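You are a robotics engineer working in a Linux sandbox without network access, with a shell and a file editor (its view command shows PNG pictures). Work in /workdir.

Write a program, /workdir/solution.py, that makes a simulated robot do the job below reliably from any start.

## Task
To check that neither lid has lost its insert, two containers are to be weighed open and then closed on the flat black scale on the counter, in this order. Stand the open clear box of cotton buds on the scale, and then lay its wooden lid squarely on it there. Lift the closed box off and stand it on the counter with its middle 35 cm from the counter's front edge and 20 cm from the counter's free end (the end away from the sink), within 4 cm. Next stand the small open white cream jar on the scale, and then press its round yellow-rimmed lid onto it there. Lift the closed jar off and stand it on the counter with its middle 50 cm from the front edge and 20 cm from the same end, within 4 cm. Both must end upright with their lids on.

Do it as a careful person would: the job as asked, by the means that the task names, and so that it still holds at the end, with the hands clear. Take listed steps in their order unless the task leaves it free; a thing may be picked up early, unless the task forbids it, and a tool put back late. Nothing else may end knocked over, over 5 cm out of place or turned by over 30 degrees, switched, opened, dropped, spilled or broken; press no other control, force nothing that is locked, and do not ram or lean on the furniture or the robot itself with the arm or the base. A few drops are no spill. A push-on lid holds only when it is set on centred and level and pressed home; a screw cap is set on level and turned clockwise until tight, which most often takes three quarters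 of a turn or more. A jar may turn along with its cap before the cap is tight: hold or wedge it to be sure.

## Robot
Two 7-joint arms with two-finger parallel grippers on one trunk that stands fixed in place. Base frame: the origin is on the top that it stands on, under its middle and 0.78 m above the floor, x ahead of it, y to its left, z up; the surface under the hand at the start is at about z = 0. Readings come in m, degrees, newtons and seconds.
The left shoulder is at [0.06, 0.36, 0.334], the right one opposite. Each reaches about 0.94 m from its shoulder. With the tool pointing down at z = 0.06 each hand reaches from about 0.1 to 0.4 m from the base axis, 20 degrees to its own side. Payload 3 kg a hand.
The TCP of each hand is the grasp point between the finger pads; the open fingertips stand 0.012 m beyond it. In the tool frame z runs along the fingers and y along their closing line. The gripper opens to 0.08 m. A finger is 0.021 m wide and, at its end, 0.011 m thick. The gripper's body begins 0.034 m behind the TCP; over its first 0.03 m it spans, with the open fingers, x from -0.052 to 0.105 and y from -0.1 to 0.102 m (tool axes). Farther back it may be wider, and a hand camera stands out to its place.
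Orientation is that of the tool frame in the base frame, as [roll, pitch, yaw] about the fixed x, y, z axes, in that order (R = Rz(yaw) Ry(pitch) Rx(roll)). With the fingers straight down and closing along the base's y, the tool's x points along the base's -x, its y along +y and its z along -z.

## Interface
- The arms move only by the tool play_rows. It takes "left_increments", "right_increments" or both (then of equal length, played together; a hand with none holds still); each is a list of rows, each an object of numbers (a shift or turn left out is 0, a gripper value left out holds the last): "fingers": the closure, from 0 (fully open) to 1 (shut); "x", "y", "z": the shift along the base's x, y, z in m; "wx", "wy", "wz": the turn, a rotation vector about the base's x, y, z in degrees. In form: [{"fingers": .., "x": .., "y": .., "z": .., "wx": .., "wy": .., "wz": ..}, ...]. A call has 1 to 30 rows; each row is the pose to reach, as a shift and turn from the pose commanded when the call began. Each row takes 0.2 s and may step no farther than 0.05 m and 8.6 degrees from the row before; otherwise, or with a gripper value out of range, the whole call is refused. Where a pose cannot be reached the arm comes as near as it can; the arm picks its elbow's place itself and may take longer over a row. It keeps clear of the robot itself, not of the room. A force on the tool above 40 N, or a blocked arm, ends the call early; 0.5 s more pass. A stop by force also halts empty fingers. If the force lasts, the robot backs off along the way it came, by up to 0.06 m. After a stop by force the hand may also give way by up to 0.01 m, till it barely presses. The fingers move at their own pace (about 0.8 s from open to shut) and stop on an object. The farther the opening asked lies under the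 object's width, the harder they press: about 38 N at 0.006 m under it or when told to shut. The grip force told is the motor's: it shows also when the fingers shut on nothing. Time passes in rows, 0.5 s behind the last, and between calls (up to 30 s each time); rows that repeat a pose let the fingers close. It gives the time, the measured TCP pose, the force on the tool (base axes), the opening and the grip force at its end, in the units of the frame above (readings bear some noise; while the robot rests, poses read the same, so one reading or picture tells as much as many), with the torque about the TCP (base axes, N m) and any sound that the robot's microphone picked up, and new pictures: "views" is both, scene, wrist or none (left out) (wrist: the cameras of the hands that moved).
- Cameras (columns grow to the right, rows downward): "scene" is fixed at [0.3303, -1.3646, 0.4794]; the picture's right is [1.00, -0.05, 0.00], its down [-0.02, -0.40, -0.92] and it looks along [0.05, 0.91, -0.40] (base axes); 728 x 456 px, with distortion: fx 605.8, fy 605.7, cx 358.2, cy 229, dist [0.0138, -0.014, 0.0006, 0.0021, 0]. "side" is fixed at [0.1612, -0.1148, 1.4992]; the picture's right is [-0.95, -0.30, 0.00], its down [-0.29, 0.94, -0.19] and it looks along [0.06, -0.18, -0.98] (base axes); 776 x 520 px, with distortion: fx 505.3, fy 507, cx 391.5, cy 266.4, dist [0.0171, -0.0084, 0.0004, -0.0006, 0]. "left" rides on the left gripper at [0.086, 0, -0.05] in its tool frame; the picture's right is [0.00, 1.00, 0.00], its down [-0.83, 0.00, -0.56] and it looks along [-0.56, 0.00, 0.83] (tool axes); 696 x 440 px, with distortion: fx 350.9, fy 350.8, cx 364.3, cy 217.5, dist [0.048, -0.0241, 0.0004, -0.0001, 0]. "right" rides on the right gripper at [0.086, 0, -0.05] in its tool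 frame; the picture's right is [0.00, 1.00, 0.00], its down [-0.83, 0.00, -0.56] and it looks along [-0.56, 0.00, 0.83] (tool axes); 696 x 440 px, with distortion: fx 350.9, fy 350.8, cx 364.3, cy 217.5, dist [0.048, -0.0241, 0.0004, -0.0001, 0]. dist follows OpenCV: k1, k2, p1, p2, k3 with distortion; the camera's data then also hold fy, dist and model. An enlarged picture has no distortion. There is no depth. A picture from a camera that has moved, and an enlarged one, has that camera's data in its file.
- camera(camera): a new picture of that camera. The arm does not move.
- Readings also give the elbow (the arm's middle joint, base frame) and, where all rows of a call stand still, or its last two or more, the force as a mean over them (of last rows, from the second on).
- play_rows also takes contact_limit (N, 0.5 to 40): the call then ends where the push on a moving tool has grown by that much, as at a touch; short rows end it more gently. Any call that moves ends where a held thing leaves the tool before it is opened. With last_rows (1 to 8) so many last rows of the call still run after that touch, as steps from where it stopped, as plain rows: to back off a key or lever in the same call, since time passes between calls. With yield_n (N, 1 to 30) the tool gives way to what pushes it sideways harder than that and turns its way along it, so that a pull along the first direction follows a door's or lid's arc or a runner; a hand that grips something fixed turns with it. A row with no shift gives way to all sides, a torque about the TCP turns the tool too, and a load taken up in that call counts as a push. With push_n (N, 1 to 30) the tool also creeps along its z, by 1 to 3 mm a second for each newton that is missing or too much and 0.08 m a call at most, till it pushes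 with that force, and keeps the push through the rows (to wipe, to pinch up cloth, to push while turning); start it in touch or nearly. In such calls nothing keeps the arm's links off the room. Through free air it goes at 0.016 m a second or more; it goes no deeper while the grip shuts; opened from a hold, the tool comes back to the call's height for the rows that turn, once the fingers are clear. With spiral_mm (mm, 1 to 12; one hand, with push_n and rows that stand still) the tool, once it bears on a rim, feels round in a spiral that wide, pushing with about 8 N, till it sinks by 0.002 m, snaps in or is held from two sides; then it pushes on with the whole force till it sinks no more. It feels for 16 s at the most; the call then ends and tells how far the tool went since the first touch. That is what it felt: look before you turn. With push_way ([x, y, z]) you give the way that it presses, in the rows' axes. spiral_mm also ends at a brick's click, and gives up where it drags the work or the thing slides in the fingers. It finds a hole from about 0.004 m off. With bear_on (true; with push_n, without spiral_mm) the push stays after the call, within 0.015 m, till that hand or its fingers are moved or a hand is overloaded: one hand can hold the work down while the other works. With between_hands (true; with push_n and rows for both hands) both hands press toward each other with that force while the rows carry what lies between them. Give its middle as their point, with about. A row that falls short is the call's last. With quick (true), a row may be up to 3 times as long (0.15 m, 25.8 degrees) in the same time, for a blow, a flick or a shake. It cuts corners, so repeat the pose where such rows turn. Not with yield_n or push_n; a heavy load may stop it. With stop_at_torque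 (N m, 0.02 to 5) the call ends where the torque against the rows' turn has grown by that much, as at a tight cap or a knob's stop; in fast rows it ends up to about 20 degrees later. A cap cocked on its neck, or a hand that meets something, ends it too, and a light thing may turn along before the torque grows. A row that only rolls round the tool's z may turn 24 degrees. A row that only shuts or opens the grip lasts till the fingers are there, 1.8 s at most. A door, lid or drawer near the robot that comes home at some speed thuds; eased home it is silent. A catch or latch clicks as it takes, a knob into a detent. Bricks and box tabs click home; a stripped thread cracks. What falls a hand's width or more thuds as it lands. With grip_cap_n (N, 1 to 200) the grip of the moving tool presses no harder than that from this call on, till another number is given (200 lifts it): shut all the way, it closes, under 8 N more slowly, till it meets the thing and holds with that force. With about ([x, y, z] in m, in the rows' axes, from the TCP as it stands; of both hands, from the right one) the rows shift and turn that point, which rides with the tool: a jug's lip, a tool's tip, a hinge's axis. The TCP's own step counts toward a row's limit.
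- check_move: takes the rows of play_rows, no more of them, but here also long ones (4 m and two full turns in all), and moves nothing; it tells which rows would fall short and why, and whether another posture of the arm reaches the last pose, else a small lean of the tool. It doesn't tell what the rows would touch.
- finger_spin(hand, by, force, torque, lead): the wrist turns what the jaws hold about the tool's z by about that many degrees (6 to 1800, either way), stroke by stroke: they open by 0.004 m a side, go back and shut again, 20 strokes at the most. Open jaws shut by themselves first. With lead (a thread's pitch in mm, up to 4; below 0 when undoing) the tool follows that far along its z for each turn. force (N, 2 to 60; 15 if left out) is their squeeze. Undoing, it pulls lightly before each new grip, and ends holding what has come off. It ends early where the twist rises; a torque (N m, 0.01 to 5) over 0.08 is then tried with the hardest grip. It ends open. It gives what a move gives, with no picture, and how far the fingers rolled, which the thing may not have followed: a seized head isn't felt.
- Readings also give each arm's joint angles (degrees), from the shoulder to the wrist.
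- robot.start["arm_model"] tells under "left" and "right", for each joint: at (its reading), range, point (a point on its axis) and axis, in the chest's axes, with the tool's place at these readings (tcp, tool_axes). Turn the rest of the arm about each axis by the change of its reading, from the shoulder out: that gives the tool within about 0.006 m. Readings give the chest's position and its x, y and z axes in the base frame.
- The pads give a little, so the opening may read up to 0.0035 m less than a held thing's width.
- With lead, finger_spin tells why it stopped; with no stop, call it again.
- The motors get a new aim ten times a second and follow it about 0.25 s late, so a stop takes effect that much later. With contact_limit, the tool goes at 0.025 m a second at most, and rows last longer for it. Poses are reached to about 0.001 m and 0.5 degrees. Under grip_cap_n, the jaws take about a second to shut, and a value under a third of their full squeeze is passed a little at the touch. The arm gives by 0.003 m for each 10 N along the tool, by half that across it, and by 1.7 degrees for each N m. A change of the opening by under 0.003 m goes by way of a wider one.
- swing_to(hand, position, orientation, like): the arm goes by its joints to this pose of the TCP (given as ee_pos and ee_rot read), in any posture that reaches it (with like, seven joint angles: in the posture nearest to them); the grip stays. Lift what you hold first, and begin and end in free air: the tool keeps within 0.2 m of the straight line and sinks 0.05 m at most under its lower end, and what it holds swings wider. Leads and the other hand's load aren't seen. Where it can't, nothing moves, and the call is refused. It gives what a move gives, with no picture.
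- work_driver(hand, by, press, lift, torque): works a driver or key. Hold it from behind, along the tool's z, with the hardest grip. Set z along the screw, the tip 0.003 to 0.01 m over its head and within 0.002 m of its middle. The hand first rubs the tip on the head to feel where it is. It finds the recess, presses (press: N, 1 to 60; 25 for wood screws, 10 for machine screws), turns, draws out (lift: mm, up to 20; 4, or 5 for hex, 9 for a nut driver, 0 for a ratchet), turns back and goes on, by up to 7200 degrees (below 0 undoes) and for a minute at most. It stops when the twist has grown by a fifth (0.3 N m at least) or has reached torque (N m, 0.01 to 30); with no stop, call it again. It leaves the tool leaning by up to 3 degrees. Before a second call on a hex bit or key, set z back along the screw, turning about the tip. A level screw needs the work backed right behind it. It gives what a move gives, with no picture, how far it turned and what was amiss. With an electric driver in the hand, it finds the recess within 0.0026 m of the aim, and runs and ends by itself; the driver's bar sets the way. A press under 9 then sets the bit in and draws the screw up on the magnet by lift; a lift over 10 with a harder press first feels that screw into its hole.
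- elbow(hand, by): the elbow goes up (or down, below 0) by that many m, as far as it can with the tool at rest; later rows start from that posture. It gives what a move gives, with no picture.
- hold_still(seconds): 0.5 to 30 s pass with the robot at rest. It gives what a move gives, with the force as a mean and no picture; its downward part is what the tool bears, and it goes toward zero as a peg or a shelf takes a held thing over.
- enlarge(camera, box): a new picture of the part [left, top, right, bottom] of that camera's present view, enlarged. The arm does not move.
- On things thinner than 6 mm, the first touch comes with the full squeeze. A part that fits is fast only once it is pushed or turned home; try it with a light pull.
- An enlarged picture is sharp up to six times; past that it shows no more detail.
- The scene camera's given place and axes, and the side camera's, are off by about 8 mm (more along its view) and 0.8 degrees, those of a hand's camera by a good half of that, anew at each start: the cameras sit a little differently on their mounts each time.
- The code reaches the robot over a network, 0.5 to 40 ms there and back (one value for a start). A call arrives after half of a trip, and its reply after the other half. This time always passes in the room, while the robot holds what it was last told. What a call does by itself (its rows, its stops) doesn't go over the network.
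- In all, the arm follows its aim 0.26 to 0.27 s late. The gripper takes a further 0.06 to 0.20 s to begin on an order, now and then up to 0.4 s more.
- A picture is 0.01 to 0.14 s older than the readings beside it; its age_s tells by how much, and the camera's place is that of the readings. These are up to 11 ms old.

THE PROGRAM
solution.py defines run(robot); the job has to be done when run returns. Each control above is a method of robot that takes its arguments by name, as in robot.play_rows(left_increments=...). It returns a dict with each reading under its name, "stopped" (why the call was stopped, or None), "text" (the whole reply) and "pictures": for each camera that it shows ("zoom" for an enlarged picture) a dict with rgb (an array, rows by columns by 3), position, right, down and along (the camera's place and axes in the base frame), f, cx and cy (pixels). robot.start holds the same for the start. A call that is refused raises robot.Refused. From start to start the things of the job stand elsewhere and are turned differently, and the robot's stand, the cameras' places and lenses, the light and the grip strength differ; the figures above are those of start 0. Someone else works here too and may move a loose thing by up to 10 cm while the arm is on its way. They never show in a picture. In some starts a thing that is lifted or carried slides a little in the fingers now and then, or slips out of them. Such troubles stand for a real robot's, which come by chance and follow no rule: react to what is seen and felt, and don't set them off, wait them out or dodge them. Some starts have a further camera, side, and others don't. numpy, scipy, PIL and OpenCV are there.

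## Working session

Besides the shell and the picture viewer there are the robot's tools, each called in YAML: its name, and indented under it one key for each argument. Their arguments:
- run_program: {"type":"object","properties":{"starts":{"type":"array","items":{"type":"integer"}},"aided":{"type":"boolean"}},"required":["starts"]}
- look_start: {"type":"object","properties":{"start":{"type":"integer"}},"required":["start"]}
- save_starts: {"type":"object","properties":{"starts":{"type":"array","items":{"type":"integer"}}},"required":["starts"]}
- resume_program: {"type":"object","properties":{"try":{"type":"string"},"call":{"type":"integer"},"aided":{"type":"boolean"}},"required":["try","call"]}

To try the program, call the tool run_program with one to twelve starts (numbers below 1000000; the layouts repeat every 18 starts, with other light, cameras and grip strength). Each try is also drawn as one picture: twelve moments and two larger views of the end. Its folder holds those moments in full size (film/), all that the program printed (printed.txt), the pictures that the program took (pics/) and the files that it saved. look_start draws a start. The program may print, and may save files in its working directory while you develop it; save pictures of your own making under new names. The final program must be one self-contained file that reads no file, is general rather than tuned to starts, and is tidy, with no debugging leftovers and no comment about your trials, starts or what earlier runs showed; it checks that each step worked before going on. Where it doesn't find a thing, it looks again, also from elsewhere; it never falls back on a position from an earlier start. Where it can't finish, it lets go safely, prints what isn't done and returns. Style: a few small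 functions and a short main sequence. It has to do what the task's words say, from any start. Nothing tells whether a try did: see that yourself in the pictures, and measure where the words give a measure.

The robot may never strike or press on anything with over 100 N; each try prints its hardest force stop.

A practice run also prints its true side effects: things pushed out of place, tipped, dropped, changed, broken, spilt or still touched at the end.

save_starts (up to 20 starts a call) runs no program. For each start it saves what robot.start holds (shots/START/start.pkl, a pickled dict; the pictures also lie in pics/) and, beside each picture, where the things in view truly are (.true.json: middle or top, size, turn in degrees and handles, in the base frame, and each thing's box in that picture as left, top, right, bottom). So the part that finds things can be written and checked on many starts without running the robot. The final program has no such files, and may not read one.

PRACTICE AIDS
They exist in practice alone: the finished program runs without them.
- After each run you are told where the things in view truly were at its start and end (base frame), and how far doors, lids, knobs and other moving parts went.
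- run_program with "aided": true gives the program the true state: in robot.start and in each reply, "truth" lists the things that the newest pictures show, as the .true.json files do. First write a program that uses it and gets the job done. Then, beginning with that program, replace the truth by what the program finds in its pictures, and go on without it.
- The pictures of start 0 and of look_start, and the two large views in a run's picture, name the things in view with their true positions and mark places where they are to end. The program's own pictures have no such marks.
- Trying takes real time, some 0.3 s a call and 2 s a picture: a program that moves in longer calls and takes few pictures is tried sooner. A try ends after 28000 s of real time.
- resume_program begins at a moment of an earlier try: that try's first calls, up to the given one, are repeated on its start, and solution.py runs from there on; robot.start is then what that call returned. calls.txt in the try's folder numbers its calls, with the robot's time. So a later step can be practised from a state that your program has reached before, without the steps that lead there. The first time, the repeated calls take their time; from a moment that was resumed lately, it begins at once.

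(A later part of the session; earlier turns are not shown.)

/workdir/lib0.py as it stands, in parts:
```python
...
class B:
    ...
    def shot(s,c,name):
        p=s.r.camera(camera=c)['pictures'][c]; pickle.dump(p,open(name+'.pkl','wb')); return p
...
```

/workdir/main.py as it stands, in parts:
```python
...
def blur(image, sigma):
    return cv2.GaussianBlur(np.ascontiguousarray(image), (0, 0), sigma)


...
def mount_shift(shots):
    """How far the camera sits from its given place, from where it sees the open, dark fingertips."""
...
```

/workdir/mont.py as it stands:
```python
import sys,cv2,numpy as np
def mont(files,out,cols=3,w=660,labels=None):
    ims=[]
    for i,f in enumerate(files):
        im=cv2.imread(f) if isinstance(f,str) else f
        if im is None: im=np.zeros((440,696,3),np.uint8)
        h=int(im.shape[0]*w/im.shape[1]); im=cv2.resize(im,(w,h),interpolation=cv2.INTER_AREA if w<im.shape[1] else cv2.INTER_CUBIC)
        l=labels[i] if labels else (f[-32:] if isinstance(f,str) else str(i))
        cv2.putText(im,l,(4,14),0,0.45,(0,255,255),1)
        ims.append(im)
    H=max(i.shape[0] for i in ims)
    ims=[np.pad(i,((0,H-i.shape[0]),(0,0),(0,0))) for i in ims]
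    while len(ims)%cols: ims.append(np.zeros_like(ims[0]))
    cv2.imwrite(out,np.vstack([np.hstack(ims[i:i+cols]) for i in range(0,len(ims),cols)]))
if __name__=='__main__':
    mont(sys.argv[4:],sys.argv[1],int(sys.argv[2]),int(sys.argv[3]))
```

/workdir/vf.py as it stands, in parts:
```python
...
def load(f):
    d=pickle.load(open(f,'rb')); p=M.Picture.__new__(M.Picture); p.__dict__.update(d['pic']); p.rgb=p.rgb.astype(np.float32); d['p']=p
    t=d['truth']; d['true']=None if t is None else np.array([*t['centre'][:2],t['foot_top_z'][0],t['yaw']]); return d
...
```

```bash
cd /workdir; sed -n 294,630p main.py
```

```text
# ---------------------------------------------------------------- moving

def rotation(poses):
    poses = np.asarray(poses, float)
    return Rotation.from_euler("yz", np.stack([180 - poses[..., 4], poses[..., 3]], -1), True)


def dense(path, step=0.04):
    """The poses along a path after its first, in steps that one row may take."""
    legs = []
    for a, b in zip(path, path[1:]):
        count = max(np.linalg.norm((b - a)[:3]) / step, np.linalg.norm((b - a)[3:]) / 7, 1)
        legs.append(np.linspace(a, b, int(np.ceil(count)) + 1)[1:])
    return np.concatenate(legs)


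def at_height(pose, z):
    return np.array([*pose[:2], z, *pose[3:]])


def ahead(pose, distance):
    """The pose shifted along its heading; the imaginary part of the distance goes to its left."""
    shift = distance * np.exp(1j * np.radians(pose[3]))
    return pose + [shift.real, shift.imag, 0, 0, 0]


def seen_from(pose, place):
    """Where a place lies from a pose, as the distance that ahead() takes, and how far it is turned."""
    distance = complex(*(place[:2] - pose[:2])) / np.exp(1j * np.radians(pose[3]))
    return distance, (place[3] - pose[3] + 90) % 180 - 90


def squared(place, pose):
    """Fingers centre and square an oblong thing, so the pose that held it corrects a place near it."""
    distance, turn = seen_from(pose, place)
    if abs(distance.imag) > 0.003 or abs(turn) > 3:
        return place
    return np.array([*ahead(pose, distance.real)[:2], place[2], place[3] - turn])


def hover(pose):
    """The pose from which the hand looks at, enters and leaves a grasp."""
    return pose + 0.025 * UP - 0.05 * np.append(rotation(pose).apply([0, 0, 1]), [0, 0])


def block(*spans):
    return np.array(list(product(*(np.linspace(a, b, int((b - a) / 0.025) + 2) for a, b in spans))))


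HAND = np.concatenate([
    block((-0.011, 0.011), (0.04, 0.052), (-0.034, 0.012)),
    block((-0.011, 0.011), (-0.052, -0.04), (-0.034, 0.012)),
    block((-0.032, 0.032), (-0.102, 0.102), (-0.1, -0.034)),
    block((-0.052, 0.105), (-0.04, 0.04), (-0.09, -0.034)),
    block((-0.048, 0.048), (-0.048, 0.048), (-0.25, -0.11)),
])


class Arm:
    def __init__(self, robot, name):
        self.robot, self.name, self.side = robot, name, 1 if name == "left" else -1
        self.shoulder = np.add(robot.start["chest position"], robot.start["arm_model"][name]["point"][0])
        self.home = np.array([0.33, 0.38 * self.side, 0.48, 0, -34])
        self.white = self.shift = self.posture = self.trail = None
        self.snapped = False
        self.note(robot.start, 0)

    def note(self, reply, heading):
        """Take over the readings, with the heading counted in the turn nearest to the given one."""
        self.reply, self.gap = reply, reply[self.name + "_finger_gap"]
        self.snapped |= "heard: snap" in reply["text"]
        self.turn = Rotation.from_euler("xyz", reply[self.name + "_ee_rot"], True)
        x, y, z = self.turn.as_matrix().T
        heading += (np.degrees(np.arctan2(-y[0], y[1])) - heading + 180) % 360 - 180
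        self.pose = np.array([*reply[self.name + "_ee_pos"], heading, np.degrees(np.arctan2(-x[2], -z[2]))])

    def rows(self, poses):
        rows, last = [], np.zeros(3)
        for pose in poses:
            turn = (rotation(pose) * self.turn.inv()).as_rotvec(degrees=True)
            last = min(turn, turn * (1 - 360 / max(np.linalg.norm(turn), 1)), key=lambda t: np.linalg.norm(t - last))
            rows.append(dict(zip(("x", "y", "z", "wx", "wy", "wz"), map(float, (*(pose - self.pose)[:3], *last)))))
        return {self.name + "_increments": rows}

    def reaches(self, path):
        return "short" not in self.robot.check_move(**self.rows(path))["text"]

    def play(self, poses, **options):
        self.note(self.robot.play_rows(**self.rows(poses), **options), self.pose[3] / 2 + poses[-1][3] / 2)
        if "left the tool" in (self.reply["stopped"] or ""):
            self.trail = None
            raise Trouble(f"the {self.name} hand lost what it held")
        return self.reply["stopped"]

    def go(self, *path, step=0.04, **options):
        poses = dense([self.pose, *path, path[-1], path[-1]], step)
        parts = np.array_split(poses, -(-len(poses) // 30))
        for part in parts:
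            stopped = self.play(part, **(options if part is parts[-1] else {}))
            if stopped or np.linalg.norm((self.pose - part[-1])[:3]) > 0.02:
                raise Trouble(f"the {self.name} hand did not arrive: {stopped or 'out of reach'}")

    def settle(self, pose):
        """Correct the small error that a longer move leaves."""
        for _ in range(4):
            if np.linalg.norm((self.pose - pose)[:3]) > 0.0005:
                self.play([pose])

    def touch(self, pose, force=4):
        """Go slowly toward a pose; tells whether something stopped the hand, twice at the same place."""
        for _ in range(4):
            start, poses = self.pose, dense([self.pose, pose], 0.002)
            if not self.play([*poses[:-20:10], *poses[-20:]], contact_limit=force):
                return False
            if np.linalg.norm((self.pose - start)[:3]) < 0.001:
                break
        return True

    def grip(self, closure):
        self.trail = None
        self.note(self.robot.play_rows(**{self.name + "_increments": [{"fingers": closure}] * 2}), self.pose[3])

    def put_back(self):
        """Take the held thing back the way it came and set it down."""
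        poses = dense(self.trail)
        self.go(*poses[np.linalg.norm((poses - self.pose)[:, :3], axis=1).argmin()::-1])
        self.touch(self.trail[0] - 0.003 * UP)
        self.grip(0)

    def shoot(self, *path, step=0.04):
        self.go(*path, step=step, views="wrist")
        return self.reply["pictures"][self.name]

    def picture(self, *path, step=0.04):
        return Picture(self.shoot(*path, step=step), self.white, self.shift)

    def azimuth(self, points):
        return np.degrees(np.arctan2(points[..., 1] - self.shoulder[1], points[..., 0] - self.shoulder[0]))

    def arc(self, a, b):
        """Poses after a, up to b, that keep their distance from the shoulder rather than cut past it."""
        poses = np.linspace(a, b, 5)
        radius = np.linspace(*(np.linalg.norm(p[:2] - self.shoulder[:2]) for p in (a, b)), 5)
        angle = np.radians(np.linspace(self.azimuth(a), self.azimuth(b), 5))
        poses[:, :2] = self.shoulder[:2] + radius[:, None] * np.stack([np.cos(angle), np.sin(angle)], -1)
        return list(poses[1:])

    def over(self, pose):
        """The way from here to above a pose, at a height that clears everything on the counter."""
        start = at_height(self.pose, max(self.pose[2], CRUISE))
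        return [start, *self.arc(start, at_height(pose, max(pose[2], CRUISE)))]

    def strain(self, room, path, load=None):
        """How near a path comes to things and to the arm's limits; infinite if it is not fit to try."""
        poses = dense([path[0], *path], 0.025)
        axes = rotation(poses).as_matrix()
        along = axes[:, :, 2]
        flange = poses[:, :3] - 0.207 * along
        out = np.cross(along, np.cross(flange - self.shoulder, along))
        wrist = flange - 0.088 * out / np.linalg.norm(out, axis=1, keepdims=True)
        span = np.linalg.norm(wrist - self.shoulder, axis=1)
        twist = abs(self.side * (poses[:, 3] - self.azimuth(flange)) + 45).max()
        if span.min() < 0.215 or span.max() > 0.695 or twist > 150:
            return np.inf
        body = HAND if load is None else np.concatenate([HAND, load])
        clear = min(room(poses[:, None, :3] + body @ axes.transpose(0, 2, 1)).min(),
                    room(wrist - [0, 0, 0.04]).min() - 0.05)
        if clear < 0.009:
            return np.inf
        return 0.03 / min(clear, 0.05) + (abs(span - 0.45).max() / 0.25) ** 4 + (twist / 150) ** 4


def cheapest(options, cost, count=None):
    """The options of finite cost, the cheapest first."""
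    rated = sorted(((cost(option), option) for option in options), key=lambda item: item[0])
    return [option for price, option in rated if price < np.inf][:count]


def grasps(body, grip, place):
    """All poses of a hand that hold a thing at this place; one of free yaw (NaN) may lie any way."""
    free = body.b is None or np.isnan(place[3])
    headings = np.arange(-270, 270, 15) if free else (place[3] + grip.turn) % 180 + np.arange(-360, 360, 180)
    return [ahead(np.array([*place[:2], place[2] + grip.z, heading, lean]), grip.ahead)
            for heading in headings for lean in grip.leans]


def load_points(body, grip, lean):
    """The held thing's corners in the tool's axes, with some room under it."""
    points = outline_points([body._replace(z=-0.008), body])[::1 if body.b else 4]
    pose = ahead(np.array([0, 0, grip.z, grip.turn, lean]), grip.ahead)
    return rotation(pose).inv().apply(points - pose[:3])


def vias(pose):
    """The pose itself, and poses that lead out sideways from a tight spot beside the trunk."""
    return [pose + [dx, dy, 0, 0, 0] for dx, dy in ((0, 0), (0.1, 0), (0.2, 0), (0.15, 0.06), (0.15, -0.06))]


def approaches(arm, room, pose):
    """Paths from the hand's home to a pose, the easiest first."""
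    paths = [[arm.home, *arm.arc(arm.home, at_height(via, CRUISE)), via, pose] for via in vias(pose)]
    return cheapest(paths, lambda path: arm.strain(room, path) + 2 * np.linalg.norm(path[-1] - path[-2]), 3)


def carries(arm, room, grasp, ends, load, lifts):
    """Paths that lift a thing and bring it over one of the end poses, as low and as direct as can be."""
    def path(end, via, lift, bend):
        top = at_height(grasp, grasp[2] + lift)
        via, high = at_height(via, top[2]), at_height(end, max(top[2], end[2] + 0.015))
        middle = bend * np.array(arm.arc(via, high)) + (1 - bend) * np.linspace(via, high, 5)[1:]
        middle[:, 2] = top[2], high[2], high[2], high[2]
        return [top, via, *middle, end]

    paths = [path(*choice) for choice in product(ends, vias(grasp), lifts, (0, 1))]
    return cheapest(paths, lambda p: arm.strain(room, p[:-1], load) + 20 * (p[0][2] - grasp[2])
                    + 3 * np.linalg.norm(p[1] - p[0]) + abs(p[-1][3] - grasp[3]) / 180, 4)


# ---------------------------------------------------------------- the job

class Job:
    def __init__(self, robot):
        self.robot = robot
        self.arms = [Arm(robot, "left"), Arm(robot, "right")]
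        self.places, self.let_go = {}, {}
        self.pressed, self.tilted = set(), set()
        self.corner = self.cells = self.heights = None

    def seeing(self):
        """The arms whose cameras have been measured in."""
        return [arm for arm in self.arms if arm.shift is not None]

    def support(self, place):
        return SCALE_TOP * (abs(place - self.places["scale"])[:2].max() < KINDS["scale"].body.a)

    def on_pan(self, place):
        return abs(place - self.places["scale"])[:2].max() < 0.06

    def pan(self, yaw=np.nan):
        return np.array([*self.places["scale"][:2], SCALE_TOP, yaw])

    def goal(self, pair):
        front, end = self.corner
        return np.array([front + pair.goal[0], end + pair.goal[1] * np.sign(self.places["scale"][1] - end), 0, np.nan])

    def spare_place(self):
        room = self.room()
        return max((self.goal(pair) + [x, 0, 0, 0] for pair in PAIRS for x in (0, 0.12)),
                   key=lambda place: room(place[:3]))

    def covered(self, pair):
        """Whether the lid lies on top of its container, well or badly."""
        lid, container = self.places.get(pair.lid), self.places.get(pair.container)
        if lid is None or container is None:
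            return lid is not None and lid[2] > self.support(lid) + pair.seat / 2
        return depth_in(KINDS[pair.container].body, *(lid - container)[:2], container[3]) > -0.01

    def shut(self, pair):
        """Whether the lid was felt going home on the scale, and is seen to be still on."""
        return pair.lid in self.pressed and self.covered(pair) and (pair.snaps or pair.lid not in self.tilted)

    def done(self, pair):
        return self.shut(pair) and np.linalg.norm((self.places[pair.lid] - self.goal(pair))[:2]) < 0.02

    # Looking over the counter.

    def find_scale(self):
        pictures = []
        for inward in (0, 0.24):
            for arm in self.arms:
                shot = arm.shoot(arm.home - [0, inward * arm.side, 0, 0, 0])
                pictures.append(Picture(shot, counter_colour([shot]), np.zeros(3)))
                arm.go(arm.home)
            place = detect("scale", pictures, (-0.1, 0.8, -1.1, 1.1), [0])
            if place is not None:
                return place
        raise Trouble("the scale is not found")

    def sweep(self, arm, middle):
        """Two strips of pictures over the arm's share of the counter around this y."""
        stops = [y for y in middle + np.arange(-0.36, 0.49, 0.12) if -0.1 < y * arm.side < 0.86]
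        if len(stops) < 3:
            return []
        strips = [[arm.shoot(np.array([x, y, 0.46, 0, lean])) for y in order]
                  for x, lean, order in ((0.36, -45, stops), (0.46, -10, stops[::-1]))]
        arm.go(arm.home)
        if arm.shift is None:
            arm.white, arm.shift = counter_colour(sum(strips, [])), mount_shift(sum(strips, []))
        return [[Picture(shot, arm.white, arm.shift) for shot in strip] for strip in strips]

    def survey(self, offset):
        """Find the scale, the counter's edges, what stands in the way and the things of the job."""
        scale = self.places["scale"] if self.places else self.find_scale()
        self.read_survey([strip for arm in self.arms for strip in self.sweep(arm, scale[1] + offset)], scale)

    def read_survey(self, strips, scale):
        pictures = sum(strips, [])
        self.corner = counter_corner(pictures, scale)
        self.cells = grid(-0.2, 0.85, scale[1] - 0.7, scale[1] + 0.9, CELL, 0)
        self.heights = height_map(strips, self.cells)
        wall = self.cells[(self.heights == 1).all(1).argmax(), 0, 0]
        area = (self.corner[0], wall, scale[1] - 0.5, scale[1] + 0.7)
        self.places = {"scale": match("scale", pictures, area, 0)[1]}
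        for pair in PAIRS:
            self.locate(pair.lid, pictures, area, [0, pair.seat])
            if not self.shut(pair):
                self.locate(pair.container, pictures, area, [0])
        for name, place in self.places.items():
            body = KINDS[name].body
            self.heights[self.covers(body, place, 0.02) & (self.heights < place[2] + body.z + 0.04)] = 0
            self.heights[self.covers(body, place, 0.008) & (self.heights < 1)] = 0
        self.heights *= without_specks(self.heights > 0, 8)

    def locate(self, name, pictures, area, seats):
        """Note the place of a thing that lies at one of these heights above the counter or the scale."""
        place = detect(name, pictures, area, [seat + SCALE_TOP / 2 for seat in seats])
        if place is not None:
            self.places[name] = max((match(name, pictures, around(place, 0.09), seat + self.support(place))
                                     for seat in seats), key=lambda item: item[0])[1]

    def spot(self, picture, name, guess):
        """Find a thing close up, near where it is expected, and note its place and whether it is tilted."""
        place = detect(name, [picture], around(guess, 0.15), [guess[2]], 0.6)
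        if place is None:
            raise Trouble(f"the {name} is not where it was expected")
        floor = self.support(place)
        outline = "cream" if name == "jar" and not floor else name
        for _ in range(2):
            place, share = fit(picture, outline, place, free_z=name in SEATS)
        level = min(floor, floor + SEATS.get(name, 0), key=lambda z: abs(z - place[2]))
        # A loose lid that is caught on the rim stands hardly higher, but its outline fits less well.
        if abs(place[2] - level) < 0.003 and share > (0.85 if name == "wooden lid" and level > floor else 0.4):
            self.tilted.discard(name)
            place = fit(picture, outline, at_height(place, level))[0]
        elif np.linalg.norm((place - guess)[:2]) < 0.035:
            self.tilted.add(name)
```

```bash
cd /workdir; cat vf.py; cat shim.py; cat st.py; cat sl.sh; ls; cat t19.py
```

```text
import sys,pickle,cv2,numpy as np,importlib,warnings
warnings.simplefilter('ignore')
import main as M
from mont import mont
np.set_printoptions(precision=4,suppress=True,linewidth=200)
def load(f):
    d=pickle.load(open(f,'rb')); p=M.Picture.__new__(M.Picture); p.__dict__.update(d['pic']); p.rgb=p.rgb.astype(np.float32); d['p']=p
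    t=d['truth']; d['true']=None if t is None else np.array([*t['centre'][:2],t['foot_top_z'][0],t['yaw']]); return d
def img(d,gain=170,gamma=1): return ((d['p'].rgb.clip(0,None)**gamma*gain).clip(0,255)[...,::-1]).astype(np.uint8).copy()
def draw(im,p,rings,place,col):
    P=M.Rotation.from_euler('z',place[3],True).apply(M.outline_points(rings))+place[:3]
    h=cv2.convexHull((p.project(P)*16).astype(np.int32)); cv2.polylines(im,[h],True,col,1,cv2.LINE_AA,4)
if __name__=='__main__':
    ims=[]
    for a in sys.argv[2:]:
        r,s,n=a.split(':'); d=load(f'runs/{r}_start{s}/fit{int(n):02d}.pkl'); ims.append(img(d,190,float(sys.argv[1])))
    mont(ims,'v/m.png',3 if len(ims)>4 else 2,660 if len(ims)>4 else 900,sys.argv[2:])


# ================= development shim
import pickle as _pk, time as _time, traceback as _tb
np.set_printoptions(precision=4, suppress=True, linewidth=200)
_N = {'cotton bud box': 'box', 'cotton bud box lid': 'wooden lid', 'body butter jar': 'jar', 'bathroom scale': 'scale'}
_S = dict(truth={}, n=0, calls=0, checks=0, t=0, log=None, k=0)
def _log(*a):
    print(f"[{_S['calls']}|{_S['t']:.0f}s]", *a, file=_S['log'], flush=True)
class _Robot:
    def __init__(s, r): s._r = r; s.start = r.start; s.Refused = r.Refused
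    def __getattr__(s, n):
        f = getattr(s._r, n)
        def call(**k):
            r = f(**k); _S['calls'] += 1; _S['t'] = r.get('t', _S['t'])
            if n == 'check_move':
                _S['checks'] += 1
                if 'short' in r['text']: print('      check:', r['text'][:230].replace('\n', ' '), file=_S['log'])
            else:
                extra = [l for l in r['text'].split('\n') if l and not l.startswith(('left_', 'right_', 't:', 'chest', 'left joints', 'right joints', 'stops so far')) and 'png' not in l]
                if r.get('stopped') or extra or 'contact_limit' in k or 'push_n' in k:
                    h = 'left' if 'left_increments' in k or k.get('hand') == 'left' else 'right'
                    _log('  ', n, h, r[h + '_ee_pos'], 'F', r[h + '_contact_force'], 'gap', r[h + '_finger_gap'], (r.get('stopped') or '')[:70], [e[:120] for e in extra if not (r.get('stopped') and r['stopped'][:20] in e)])
            if r.get('truth') is not None and r.get('pictures'):
                _S['fresh'] = set()
                for t in r['truth']:
                    m = 'yellow lid' if t['name'] == 'lid' and t['size'][0] > 0.05 else _N.get(t['name'])
                    if m: _S['truth'][m] = t; _S['fresh'].add(m)
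            return r
        return call
_fit = fit
def fit(picture, outline, place, free_z=False):
    out = _fit(picture, outline, place, free_z)
    name = {'buds': 'box', 'cream': 'jar'}.get(outline, outline); t = _S['truth'].get(name) if name in _S.get('fresh', ()) else None
    e = ''
    if t:
        true = np.array([*t['centre'][:2], t['foot_top_z'][0], t['yaw']]); d = out[0] - true
        e = f"err {(d[:3]*1e3).round(1)} yaw {(d[3]+90)%180-90:.1f} tilt {t['tilt']}"
    _S['n'] += 1
    p = Picture.__new__(Picture); p.__dict__.update(picture.__dict__); p.rgb = p.rgb.astype(np.float16)
    _pk.dump(dict(pic=p.__dict__, outline=outline, guess=place, out=out, truth=t, free=free_z), open(f"fit{_S['n']:02d}.pkl", 'wb'))
    _log('  fit', _S['n'], outline, out[0], f'share {out[1]:.2f}', e)
    return out
_detect = detect
def detect(name, pictures, area, heights, demand=1.0):
    score, place = max((match(name, pictures, area, z) for z in heights), key=lambda item: item[0])
    if len(pictures) == 1 or score < KINDS[name].least + 0.15: _log('  detect', name, len(pictures), f'{score:.2f}', place)
    return place if score > demand * KINDS[name].least else None
def _wrap(cls, name, after=None):
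    f = getattr(cls, name)
    def g(self, *a, **k):
        if after is None: _log(name, getattr(a[0], 'container', a[0]) if a else '')
        r = f(self, *a, **k)
        if after: after(self, a, r)
        return r
    setattr(cls, name, g)
for _n in ('stand_on_scale', 'put_lid_on', 'move', 'drag'): _wrap(Job, _n)
_wrap(Job, 'plan', lambda s, a, p: _log('  plan', _S['checks'], p and f'{p.arm.name} {p.grip.ahead} {p.grasp} via {(p.way[-2] - p.way[-1])[:2]} lift {p.carry[0][2] - p.grasp[2]:.3f} {(p.carry[1] - p.carry[0])[:2]} end {p.carry[-1]}'))
def _sv(s, a, r):
    _log('survey', np.round(s.corner, 3), 'wall', round(s.cells[(s.heights == 1).all(1).argmax(), 0, 0], 3), {k[:3]: v if v is None else v.round(3).tolist() for k, v in s.places.items()}, [None if x.shift is None else (x.shift * 1e3).round(1).tolist() for x in s.arms])
    _S['k'] += 1; np.save(f"heights{_S['k']}.npy", s.heights.astype(np.float16)); _pk.dump(dict(places=s.places, corner=s.corner, y0=s.cells[0, 0, 1]), open(f"survey{_S['k']}.pkl", 'wb'))
_wrap(Job, 'survey', _sv)
_wrap(Job, 'spot', lambda s, a, r: a[1] in s.tilted and _log('  TILTED', a[1]))
_wrap(Job, 'nudge_off', lambda s, a, r: r and _log('nudged', a))
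_wrap(Arm, 'settle', lambda s, a, r: _log('  settle', ((s.pose - a[0])[:3] * 1e3).round(1), s.pose))
_wrap(Arm, 'grip', lambda s, a, r: _log('  grip', s.name, a[0], s.gap, s.reply[s.name + '_finger_force'], s.pose))
_init = Trouble.__init__
def _tr(s, m):
    _log('TROUBLE', m); _init(s, m); _S['tr'] = _S.get('tr', 0) + 1
    if _S['tr'] > _MAXT: raise RuntimeError('too many troubles')
_MAXT = 5
Trouble.__init__ = _tr
_run = run
def run(robot):
    _S['log'] = open('log.txt', 'w')
    try: _run(_Robot(robot))
    except Exception: _log('CRASH', _tb.format_exc()); print('CRASH', _tb.format_exc()[-100:])
    _log('end')
import sys,re,glob
import numpy as np
# seat attempts, plans and fit errors
E={}
for f in sorted(glob.glob(f'runs/{sys.argv[1]}_start*/log.txt')):
    L=open(f).read().split('\n'); out=[]; cur=None
    for l in L:
        m=re.match(r'\[\d+\|\d+s\] (put_lid_on|move|drag) (.*)',l)
        if m: cur=[m[1][0].upper()+m[2][0],0]; out.append(cur)
        elif 'TROUBLE' in l: out.append(['!',0])
        elif ' settle ' in l and cur: cur[1]+=1
        m=re.search(r'fit \d+ ([a-z ]+) \[.*share (\S+) err \[(.*?)\] yaw (\S+) tilt (\d+)',l)
        if m: E.setdefault(m[1],[]).append([*map(float,m[3].split()),float(m[4]),float(m[2]),float(m[5])])
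    print(f.split('/')[1],' '.join(a+(str(n-2) if a[0]=='P' and n>2 else '' if n or a[0] in 'D!' else '-') for a,n in out), 'snaps',sum('snap' in l for l in L),'checks',sum('check:' in l for l in L))
for k,v in E.items():
    v=np.array(v); d=np.hypot(v[:,0],v[:,1]); print(k,len(v),'xy med/max',np.median(d).round(1),d.max().round(1),'z',v[:,2].min(),v[:,2].max(),'yaw',abs(v[:,3]).max() if k in('box','wooden lid') else '','share min',v[:,4].min(),'tilt',v[:,5].max())
#!/bin/bash
# sl.sh run start [from-line]
grep -v 'check:' runs/$1_start$2/log.txt | grep -v '^ \|^Runtime\|^$' | sed -e "s/'stops so far[^']*'//; s/stopped in row \([0-9]*\) ([a-z]* hand): the force on the tool changed.*\[/T\1 [/; s/array(//g; s/  */ /g; s/play_rows/pr/; s/\[\]//" | grep -v 'grip [a-z]* 0 ' | cut -c1-${W:-200}
data.py
geo.py
lay.py
lib0.py
main.py
main_v1.py
main_v2.py
main_v3.py
main_v4.py
mont.py
per.py
pics
runs
shim.py
shots
sl.sh
solution.py
st.py
start0
summ.py
sv.py
t1.py
t10.py
t11.py
t12.py
t13.py
t14.py
t15.py
t16.py
t17.py
t18.py
t19.py
t2.py
t3.py
t4.py
t5.py
t6.py
t7.py
t8.py
t9.py
v
variant.py
vd.py
vf.py
import glob,sys,numpy as np,pickle,warnings
warnings.simplefilter('ignore')
import main as M
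from vf import load
seen=set(); R={}
for f in sorted(glob.glob(f'runs/{sys.argv[1]}_start*/fit*.pkl')):
    d=load(f)
    if d['true'] is None or d['truth']['tilt']>1: continue
    k=(f.split('/')[1],tuple(d['p'].place.round(4)))
    if k in seen: continue
    seen.add(k); name={'cream':'jar'}.get(d['outline'],d['outline']); t=d['true']
    if t[2]>0.072: continue
    job=M.Job.__new__(M.Job); job.tilted=set(); ys=min((-0.59,-0.69,-0.04,0.01,-0.09),key=lambda y:abs(y-pickle.load(open(f.rsplit('/',1)[0]+'/survey1.pkl','rb'))['places']['scale'][1])); job.places={'scale':np.array([0.27,ys,0,0])}
    try: pl=job.spot(d['p'],name,t+[0.004,-0.003,0,0])
    except M.Trouble as e: print(f,e); continue
    e=np.hypot(*(pl-t)[:2])*1e3
    if e>3.5 or job.tilted: print(f,name,round(e,1),job.tilted,t.round(3))
    R.setdefault(d['outline'],[]).append(e)
for k,v in R.items(): print(k,len(v),np.median(v).round(1),np.max(v).round(1))
```

```bash
cd /workdir; grep survey runs/017_start100/log.txt | cut -c1-400 | head -3; cat vd.py; python vd.py 1 017:100:22 017:100:25 017:100:27 017:100:28
```

```text
[28|50s] survey [-0.061 -0.55 ] wall 0.71 {'sca': [0.275, -0.088, 0.0, 0.0], 'woo': [0.617, -0.058, 0.0, -24.0], 'box': [0.478, 0.11, 0.0, 0.0], 'yel': [0.511, -0.16, 0.0, 0.0], 'jar': [0.161, 0.176, 0.0, 0.0]} [[0.8, -2.1, 4.1], [3.3, -2.0, -11.0]]
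[80|183s] survey [-0.061 -0.549] wall 0.71 {'sca': [0.275, -0.088, 0.0, 0.0], 'woo': [0.619, -0.052, 0.0, -24.0], 'box': [0.277, -0.086, 0.024, -30.0], 'yel': [0.511, -0.158, 0.0, 0.0], 'jar': [0.161, 0.176, 0.0, 0.0]} [[0.8, -2.1, 4.1], [3.3, -2.0, -11.0]]
[186|404s] survey [-0.061 -0.549] wall 0.71 {'sca': [0.275, -0.088, 0.0, 0.0], 'woo': [0.275, -0.088, 0.06, -30.0], 'yel': [0.511, -0.16, 0.0, 0.0], 'jar': [0.161, 0.174, 0.0, 0.0]} [[0.8, -2.1, 4.1], [3.3, -2.0, -11.0]]
from vf import *
ims=[]
for a in sys.argv[2:]:
    r,s,n=a.split(':'); d=load(f'runs/{r}_start{s}/fit{int(n):02d}.pkl'); im=img(d,190,float(sys.argv[1]))
    draw(im,d['p'],M.OUTLINES[d['outline']],d['out'][0],(0,0,255))
    if d['true'] is not None: draw(im,d['p'],M.OUTLINES[d['outline']],d['true'],(0,255,0))
    ims.append(im[20:400,140:590])
mont(ims,'v/m.png',3 if len(ims)>4 else 2,660 if len(ims)>4 else 800,sys.argv[2:])
```

View /workdir/v/m.png

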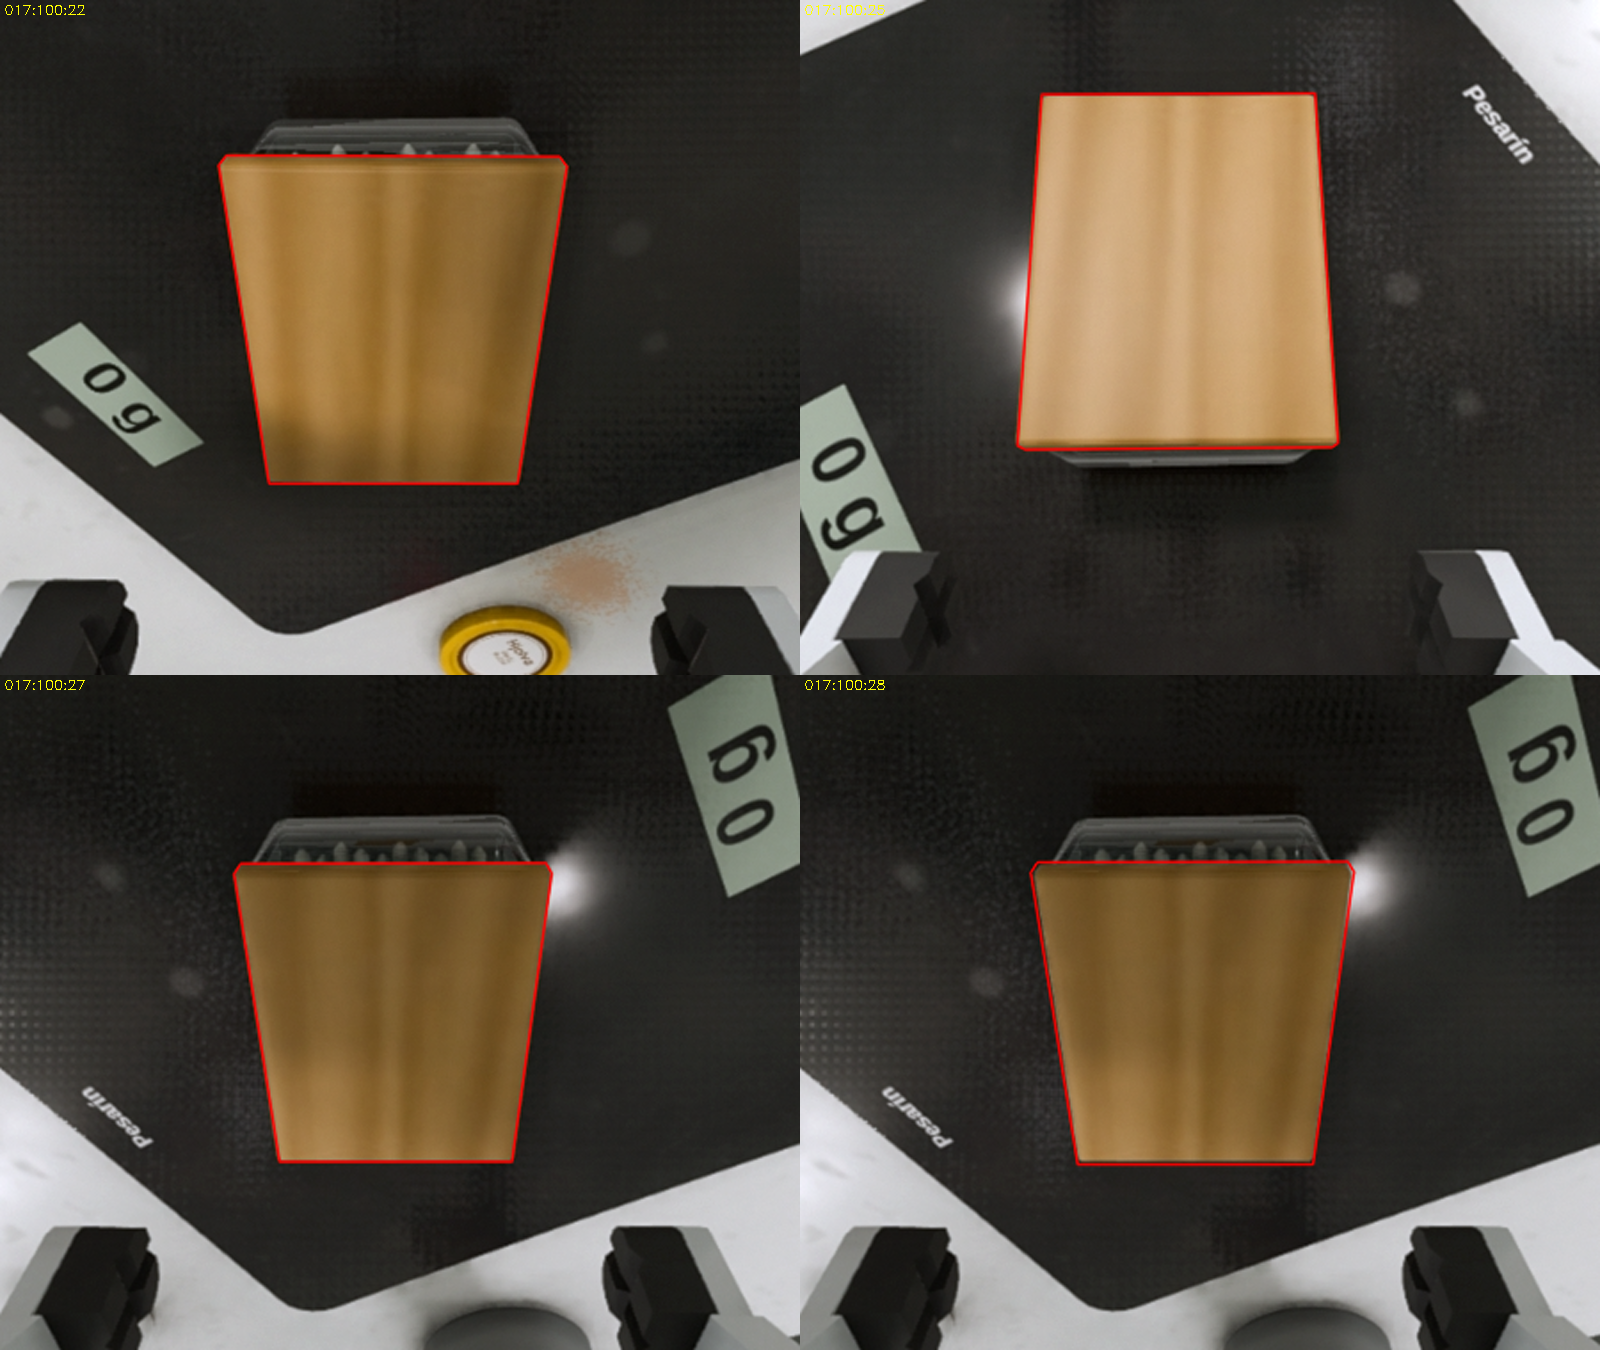

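```bash
cd /workdir; ls runs/017_start100/pics | head -70 | tr '\n' ' '; cat runs/017_start100/pics/010_*.json | head -40; for f in runs/017_start*/log.txt; do echo $f $(grep -m1 survey $f | sed 's/.*} //'); done
```

```text
000_left.json 000_left.png 000_right.json 000_right.png 000_scene.json 000_scene.png 000_side.json 000_side.png 006_left.json 006_left.png 009_right.json 009_right.png 011_left.json 011_left.png 013_left.json 013_left.png 014_left.json 014_left.png 015_left.json 015_left.png 017_left.json 017_left.png 018_left.json 018_left.png 019_left.json 019_left.png 021_left.json 021_left.png 023_right.json 023_right.png 025_right.json 025_right.png 026_right.json 026_right.png 027_right.json 027_right.png 028_right.json 028_right.png 030_right.json 030_right.png 031_right.json 031_right.png 032_right.json 032_right.png 034_right.json 034_right.png 035_right.json 035_right.png 041_left.json 041_left.png 052_left.json 052_left.png 059_left.json 059_left.png 061_left.json 061_left.png 070_left.json 070_left.png 077_left.json 077_left.png 078_left.json 078_left.png 079_left.json 079_left.png 080_left.json 080_left.png 082_left.json 082_left.png 083_left.json 083_left.png runs/017_start100/log.txt [[0.8, -2.1, 4.1], [3.3, -2.0, -11.0]]
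runs/017_start101/log.txt [[1.2, 1.3, 1.8], [-0.1, 1.6, -0.7]]
runs/017_start102/log.txt [[2.5, 3.0, -0.7], [-2.7, 5.2, -1.3]]
runs/017_start103/log.txt [[1.9, 3.3, 9.6], [-3.0, 0.6, 1.1]]
runs/017_start106/log.txt [[3.1, -1.3, -1.5], [-0.8, 2.4, -9.1]]
runs/017_start107/log.txt [[3.5, 1.4, -4.6], [-2.5, 5.0, -2.5]]
runs/017_start91/log.txt [[-3.2, -2.0, 11.2], [2.1, -2.1, 3.4]]
runs/017_start92/log.txt [[-1.0, -0.4, -4.6], [-1.8, -0.7, 5.8]]
runs/017_start93/log.txt [None, [-0.5, -3.4, 5.7]]
runs/017_start96/log.txt [None, [-1.0, -1.1, -5.4]]
runs/017_start97/log.txt [[0.4, 0.1, 1.8], [-0.3, -2.1, 6.1]]
runs/017_start99/log.txt [[0.4, 1.3, 2.5], [0.8, 1.2, -1.5]]cat: 'runs/017_start100/pics/010_*.json': No such file or directory
```

```bash
cd /workdir; cat runs/017_start100/pics/023_right.json; cat > t20.py <<'E'
import sys,glob,json,cv2,numpy as np
from PIL import Image
import main as M
from scipy import ndimage
from mont import mont
def shots(run,hand):
    fs=sorted(glob.glob(f'runs/{run}/pics/0[0-3]*_{hand}.png'))[2:12]
    out=[]
    for f in fs:
        j=json.load(open(f[:-3]+'json')); j['rgb']=np.array(Image.open(f).convert('RGB')); out.append(j)
    return out
if __name__=='__main__':
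    ims=[];names=[]
    for a in sys.argv[1:]:
        run,hand=a.split(':'); S=shots(run,hand)
        if hand=='left': S=S[:8]
        light = np.max([M.blur(shot["rgb"].max(2), 0.8) for shot in S], 0)
        th=np.percentile(light[300:, 100:600], [4, 50]) @ [0.45, 0.55]
        dark = M.FINGERS & (light < th)
        dark=ndimage.binary_opening(dark, iterations=2)
        print(a,len(S),th,np.percentile(light[300:, 100:600], [4, 50]),M.mount_shift(S)*1e3,S[0]['f'])
        im=cv2.cvtColor(light,cv2.COLOR_GRAY2BGR)[290:,130:600]; im=cv2.resize(im,None,fx=3,fy=3,interpolation=cv2.INTER_NEAREST)
        d=cv2.resize(dark[290:,130:600].astype(np.uint8),None,fx=3,fy=3,interpolation=cv2.INTER_NEAREST)
        cv2.drawContours(im,cv2.findContours(d,cv2.RETR_LIST,cv2.CHAIN_APPROX_NONE)[0],-1,(0,0,255),1)
        ims.append(im)
    cv2.imwrite('v/m.png',np.vstack(ims))
E
python t20.py 017_start100:right 017_start106:right 017_start91:left
```

```text
{"position": [0.3341, -0.4645, 0.552], "right": [0.0005, 1.0, 0.0012], "down": [0.9834, -0.0003, -0.1816], "along": [-0.1816, 0.0013, -0.9834], "f": 350.9, "cx": 364.3, "cy": 217.5, "fy": 350.8, "dist": [0.048, -0.0241, 0.0004, -0.0001, 0], "model": "radial", "age_s": 0.132}017_start100:right 10 118.25000000000001 [ 44. 179.] [  3.26994677  -1.98688005 -10.9853481 ] 350.9
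017_start106:right 8 131.85 [ 51. 198.] [-0.84630086  2.37926186 -9.08202649] 350.9
017_start91:left 8 106.9 [ 42. 160.] [-3.20672636 -2.01731468 11.17900308] 350.9
```

View /workdir/v/m.png

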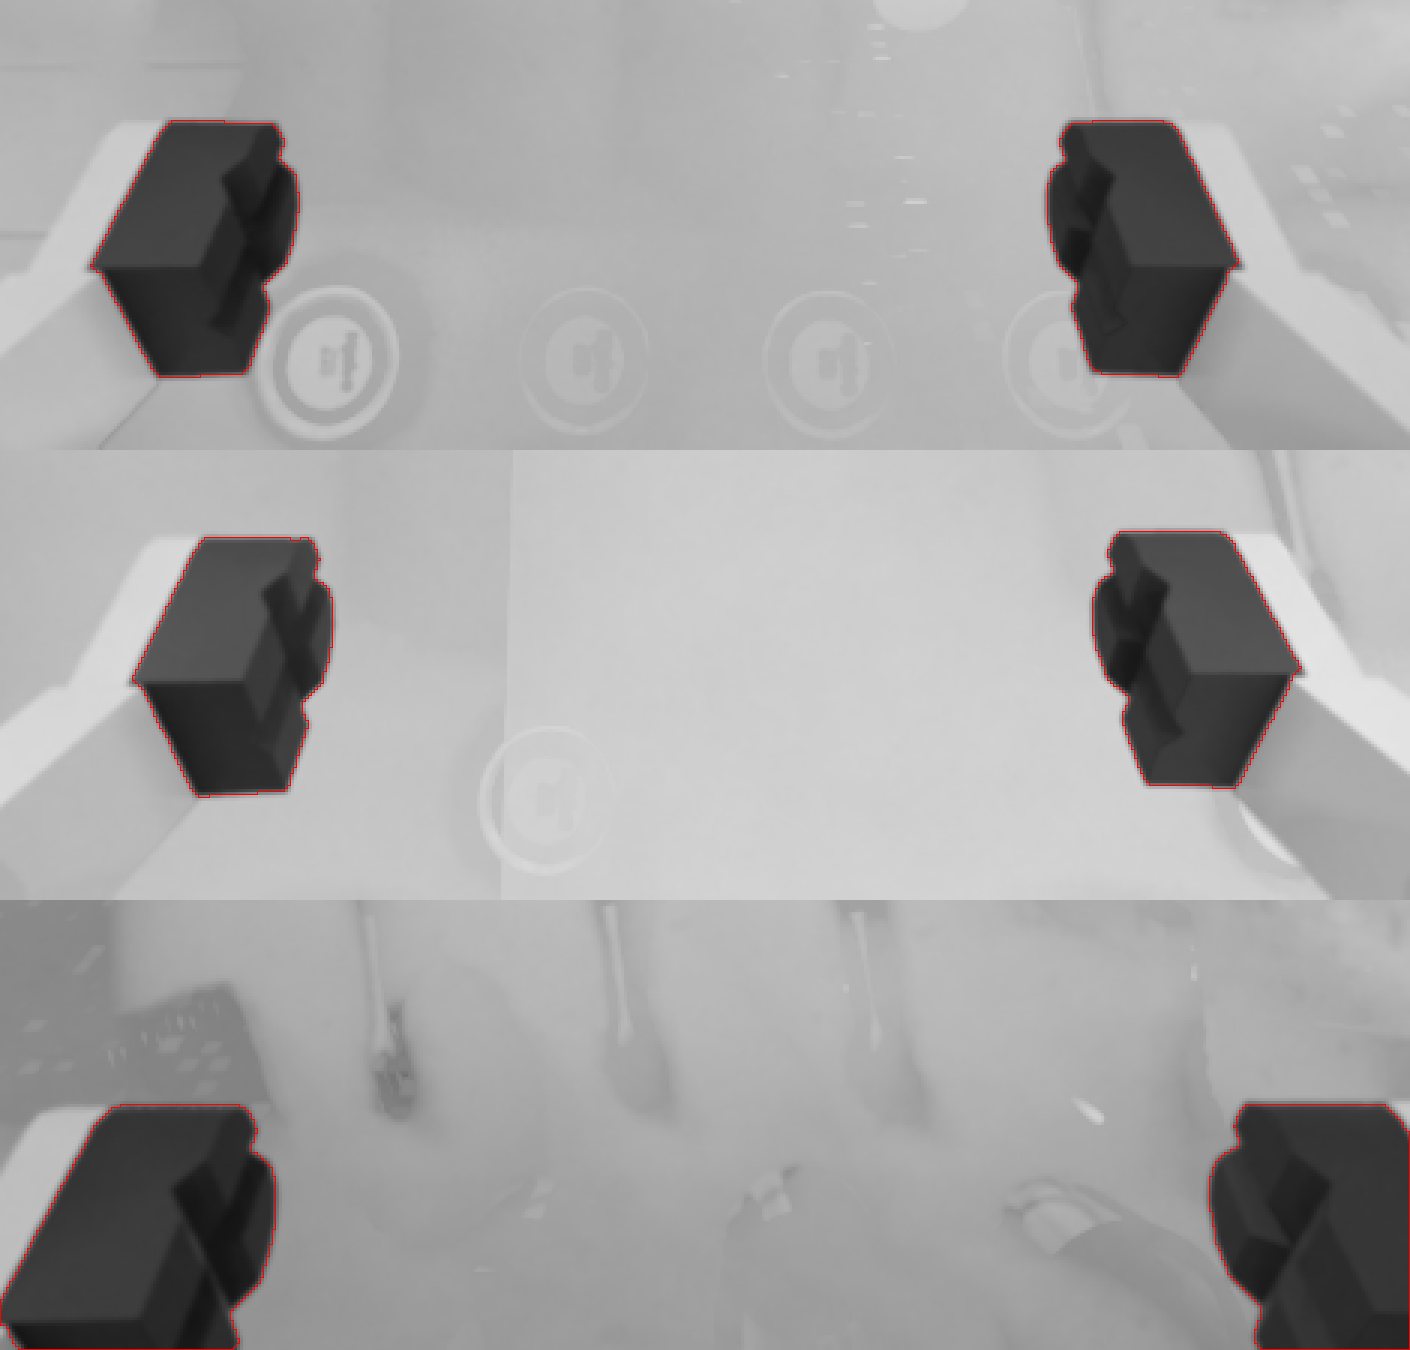

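```bash
cd /workdir; cat > t21.py <<'E'
import glob,re,numpy as np
R=[]
for f in sorted(glob.glob('runs/01[2-9]_start*/log.txt')):
    F=[]
    for l in open(f):
        m=re.search(r'fit (\d+) (wooden lid|yellow lid) \[(.*?)\] share (\S+)',l)
        F.append((m[2],np.array(m[3].split(),float),float(m[4]),int(m[1])) if m else None)
    seen=set()
    for a,b,c in zip(F,F[1:],F[2:]):
        if a and b and c and round(c[1][2],4) in (0,0.024,0.0597,0.0357,0.043,0.067):
            k=(a[0],c[1][2],round((b[1][2]-c[1][2])*1e3))
            if k in seen: continue
            seen.add(k); R.append((f.split('/')[1],a[0],c[1][2],(b[1][2]-c[1][2])*1e3,b[2],b[3]))
for n in ('wooden lid','yellow lid'):
    v=np.array([r[3] for r in R if r[1]==n]); print(n,len(v),v.mean().round(2),v.std().round(2),v.min().round(1),v.max().round(1))
for r in R:
    if abs(r[3])>2: print(r)
E
python t21.py; python st.py 017; grep -c TILTED runs/017_start*/log.txt
```

```text
wooden lid 78 0.01 0.63 -2.2 1.2
yellow lid 52 0.65 0.66 -0.8 1.7
('017_start100', 'wooden lid', np.float64(0.0597), np.float64(-2.2000000000000006), 1.0, 27)
017_start100 Mb Pb ! Pb1 Mw- Mw- Mw- Mw- Mw- Mw- Mw- Mw- Mw- ! Mw- Mw- Mw- Mw- Mw- Mw- Mw- Mw- Mw- Mw- ! Mw- Mw- Mw- Mw- Mw- Mw- Mw- Mw- Mw- Mw- ! Mw- Mw- Mw- Mw- Mw- Mw- Mw- Mw- Mw- Mw- ! Mw- Mw- Mw- Mw- Mw- Mw- Mw- Mw- Mw- Mw- ! Mw- Mw- Mw- Mw- Mw- Mw- Mw- Mw- Mw- Mw- ! Mw- Mw- Mw- Mw- Mw- Mw- Mw- Mw- Mw- Mw- ! Mw- Mw- Mw- Mw- Mw- Mw- Mw- Mw- Mw- Mw- ! snaps 0 checks 0
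017_start101 Mb Pb1 Mw Mj Pj1 My snaps 1 checks 106
017_start102 Mb Pb1 Mw Mj Pj1 My snaps 1 checks 29
017_start103 Mb Pb2 Mw Mj Pj1 My snaps 1 checks 268
017_start106 Mb Pb- Dw Pb1 Mw Mj- Mj- Mj Pj3 My snaps 1 checks 2
017_start107 Mb Pb1 Mw Mj Pj1 My snaps 1 checks 442
017_start91 Mb Pb1 Mw Mj Pj1 My snaps 1 checks 71
017_start92 Mb Pb- Dw Pb1 Mw Mj Pj1 My snaps 1 checks 0
017_start93 Mb Pb ! Pb1 Mw Mj Pj1 My snaps 1 checks 0
017_start96 Mb Pb ! Pb1 Mw Mj- Mj ! Mj- Mj Pj7 My snaps 1 checks 0
017_start97 Mb Pb- Dw Pb2 Mw Mj Pj1 My snaps 1 checks 15
017_start99 Mb Pb- Dw Pb1 Mw Mj- Mj- Mj Pj1 My snaps 1 checks 153
runs/017_start100/log.txt:40
runs/017_start101/log.txt:0
runs/017_start102/log.txt:0
runs/017_start103/log.txt:0
runs/017_start106/log.txt:0
runs/017_start107/log.txt:0
runs/017_start91/log.txt:0
runs/017_start92/log.txt:0
runs/017_start93/log.txt:1
runs/017_start96/log.txt:2
runs/017_start97/log.txt:0
runs/017_start99/log.txt:0
```

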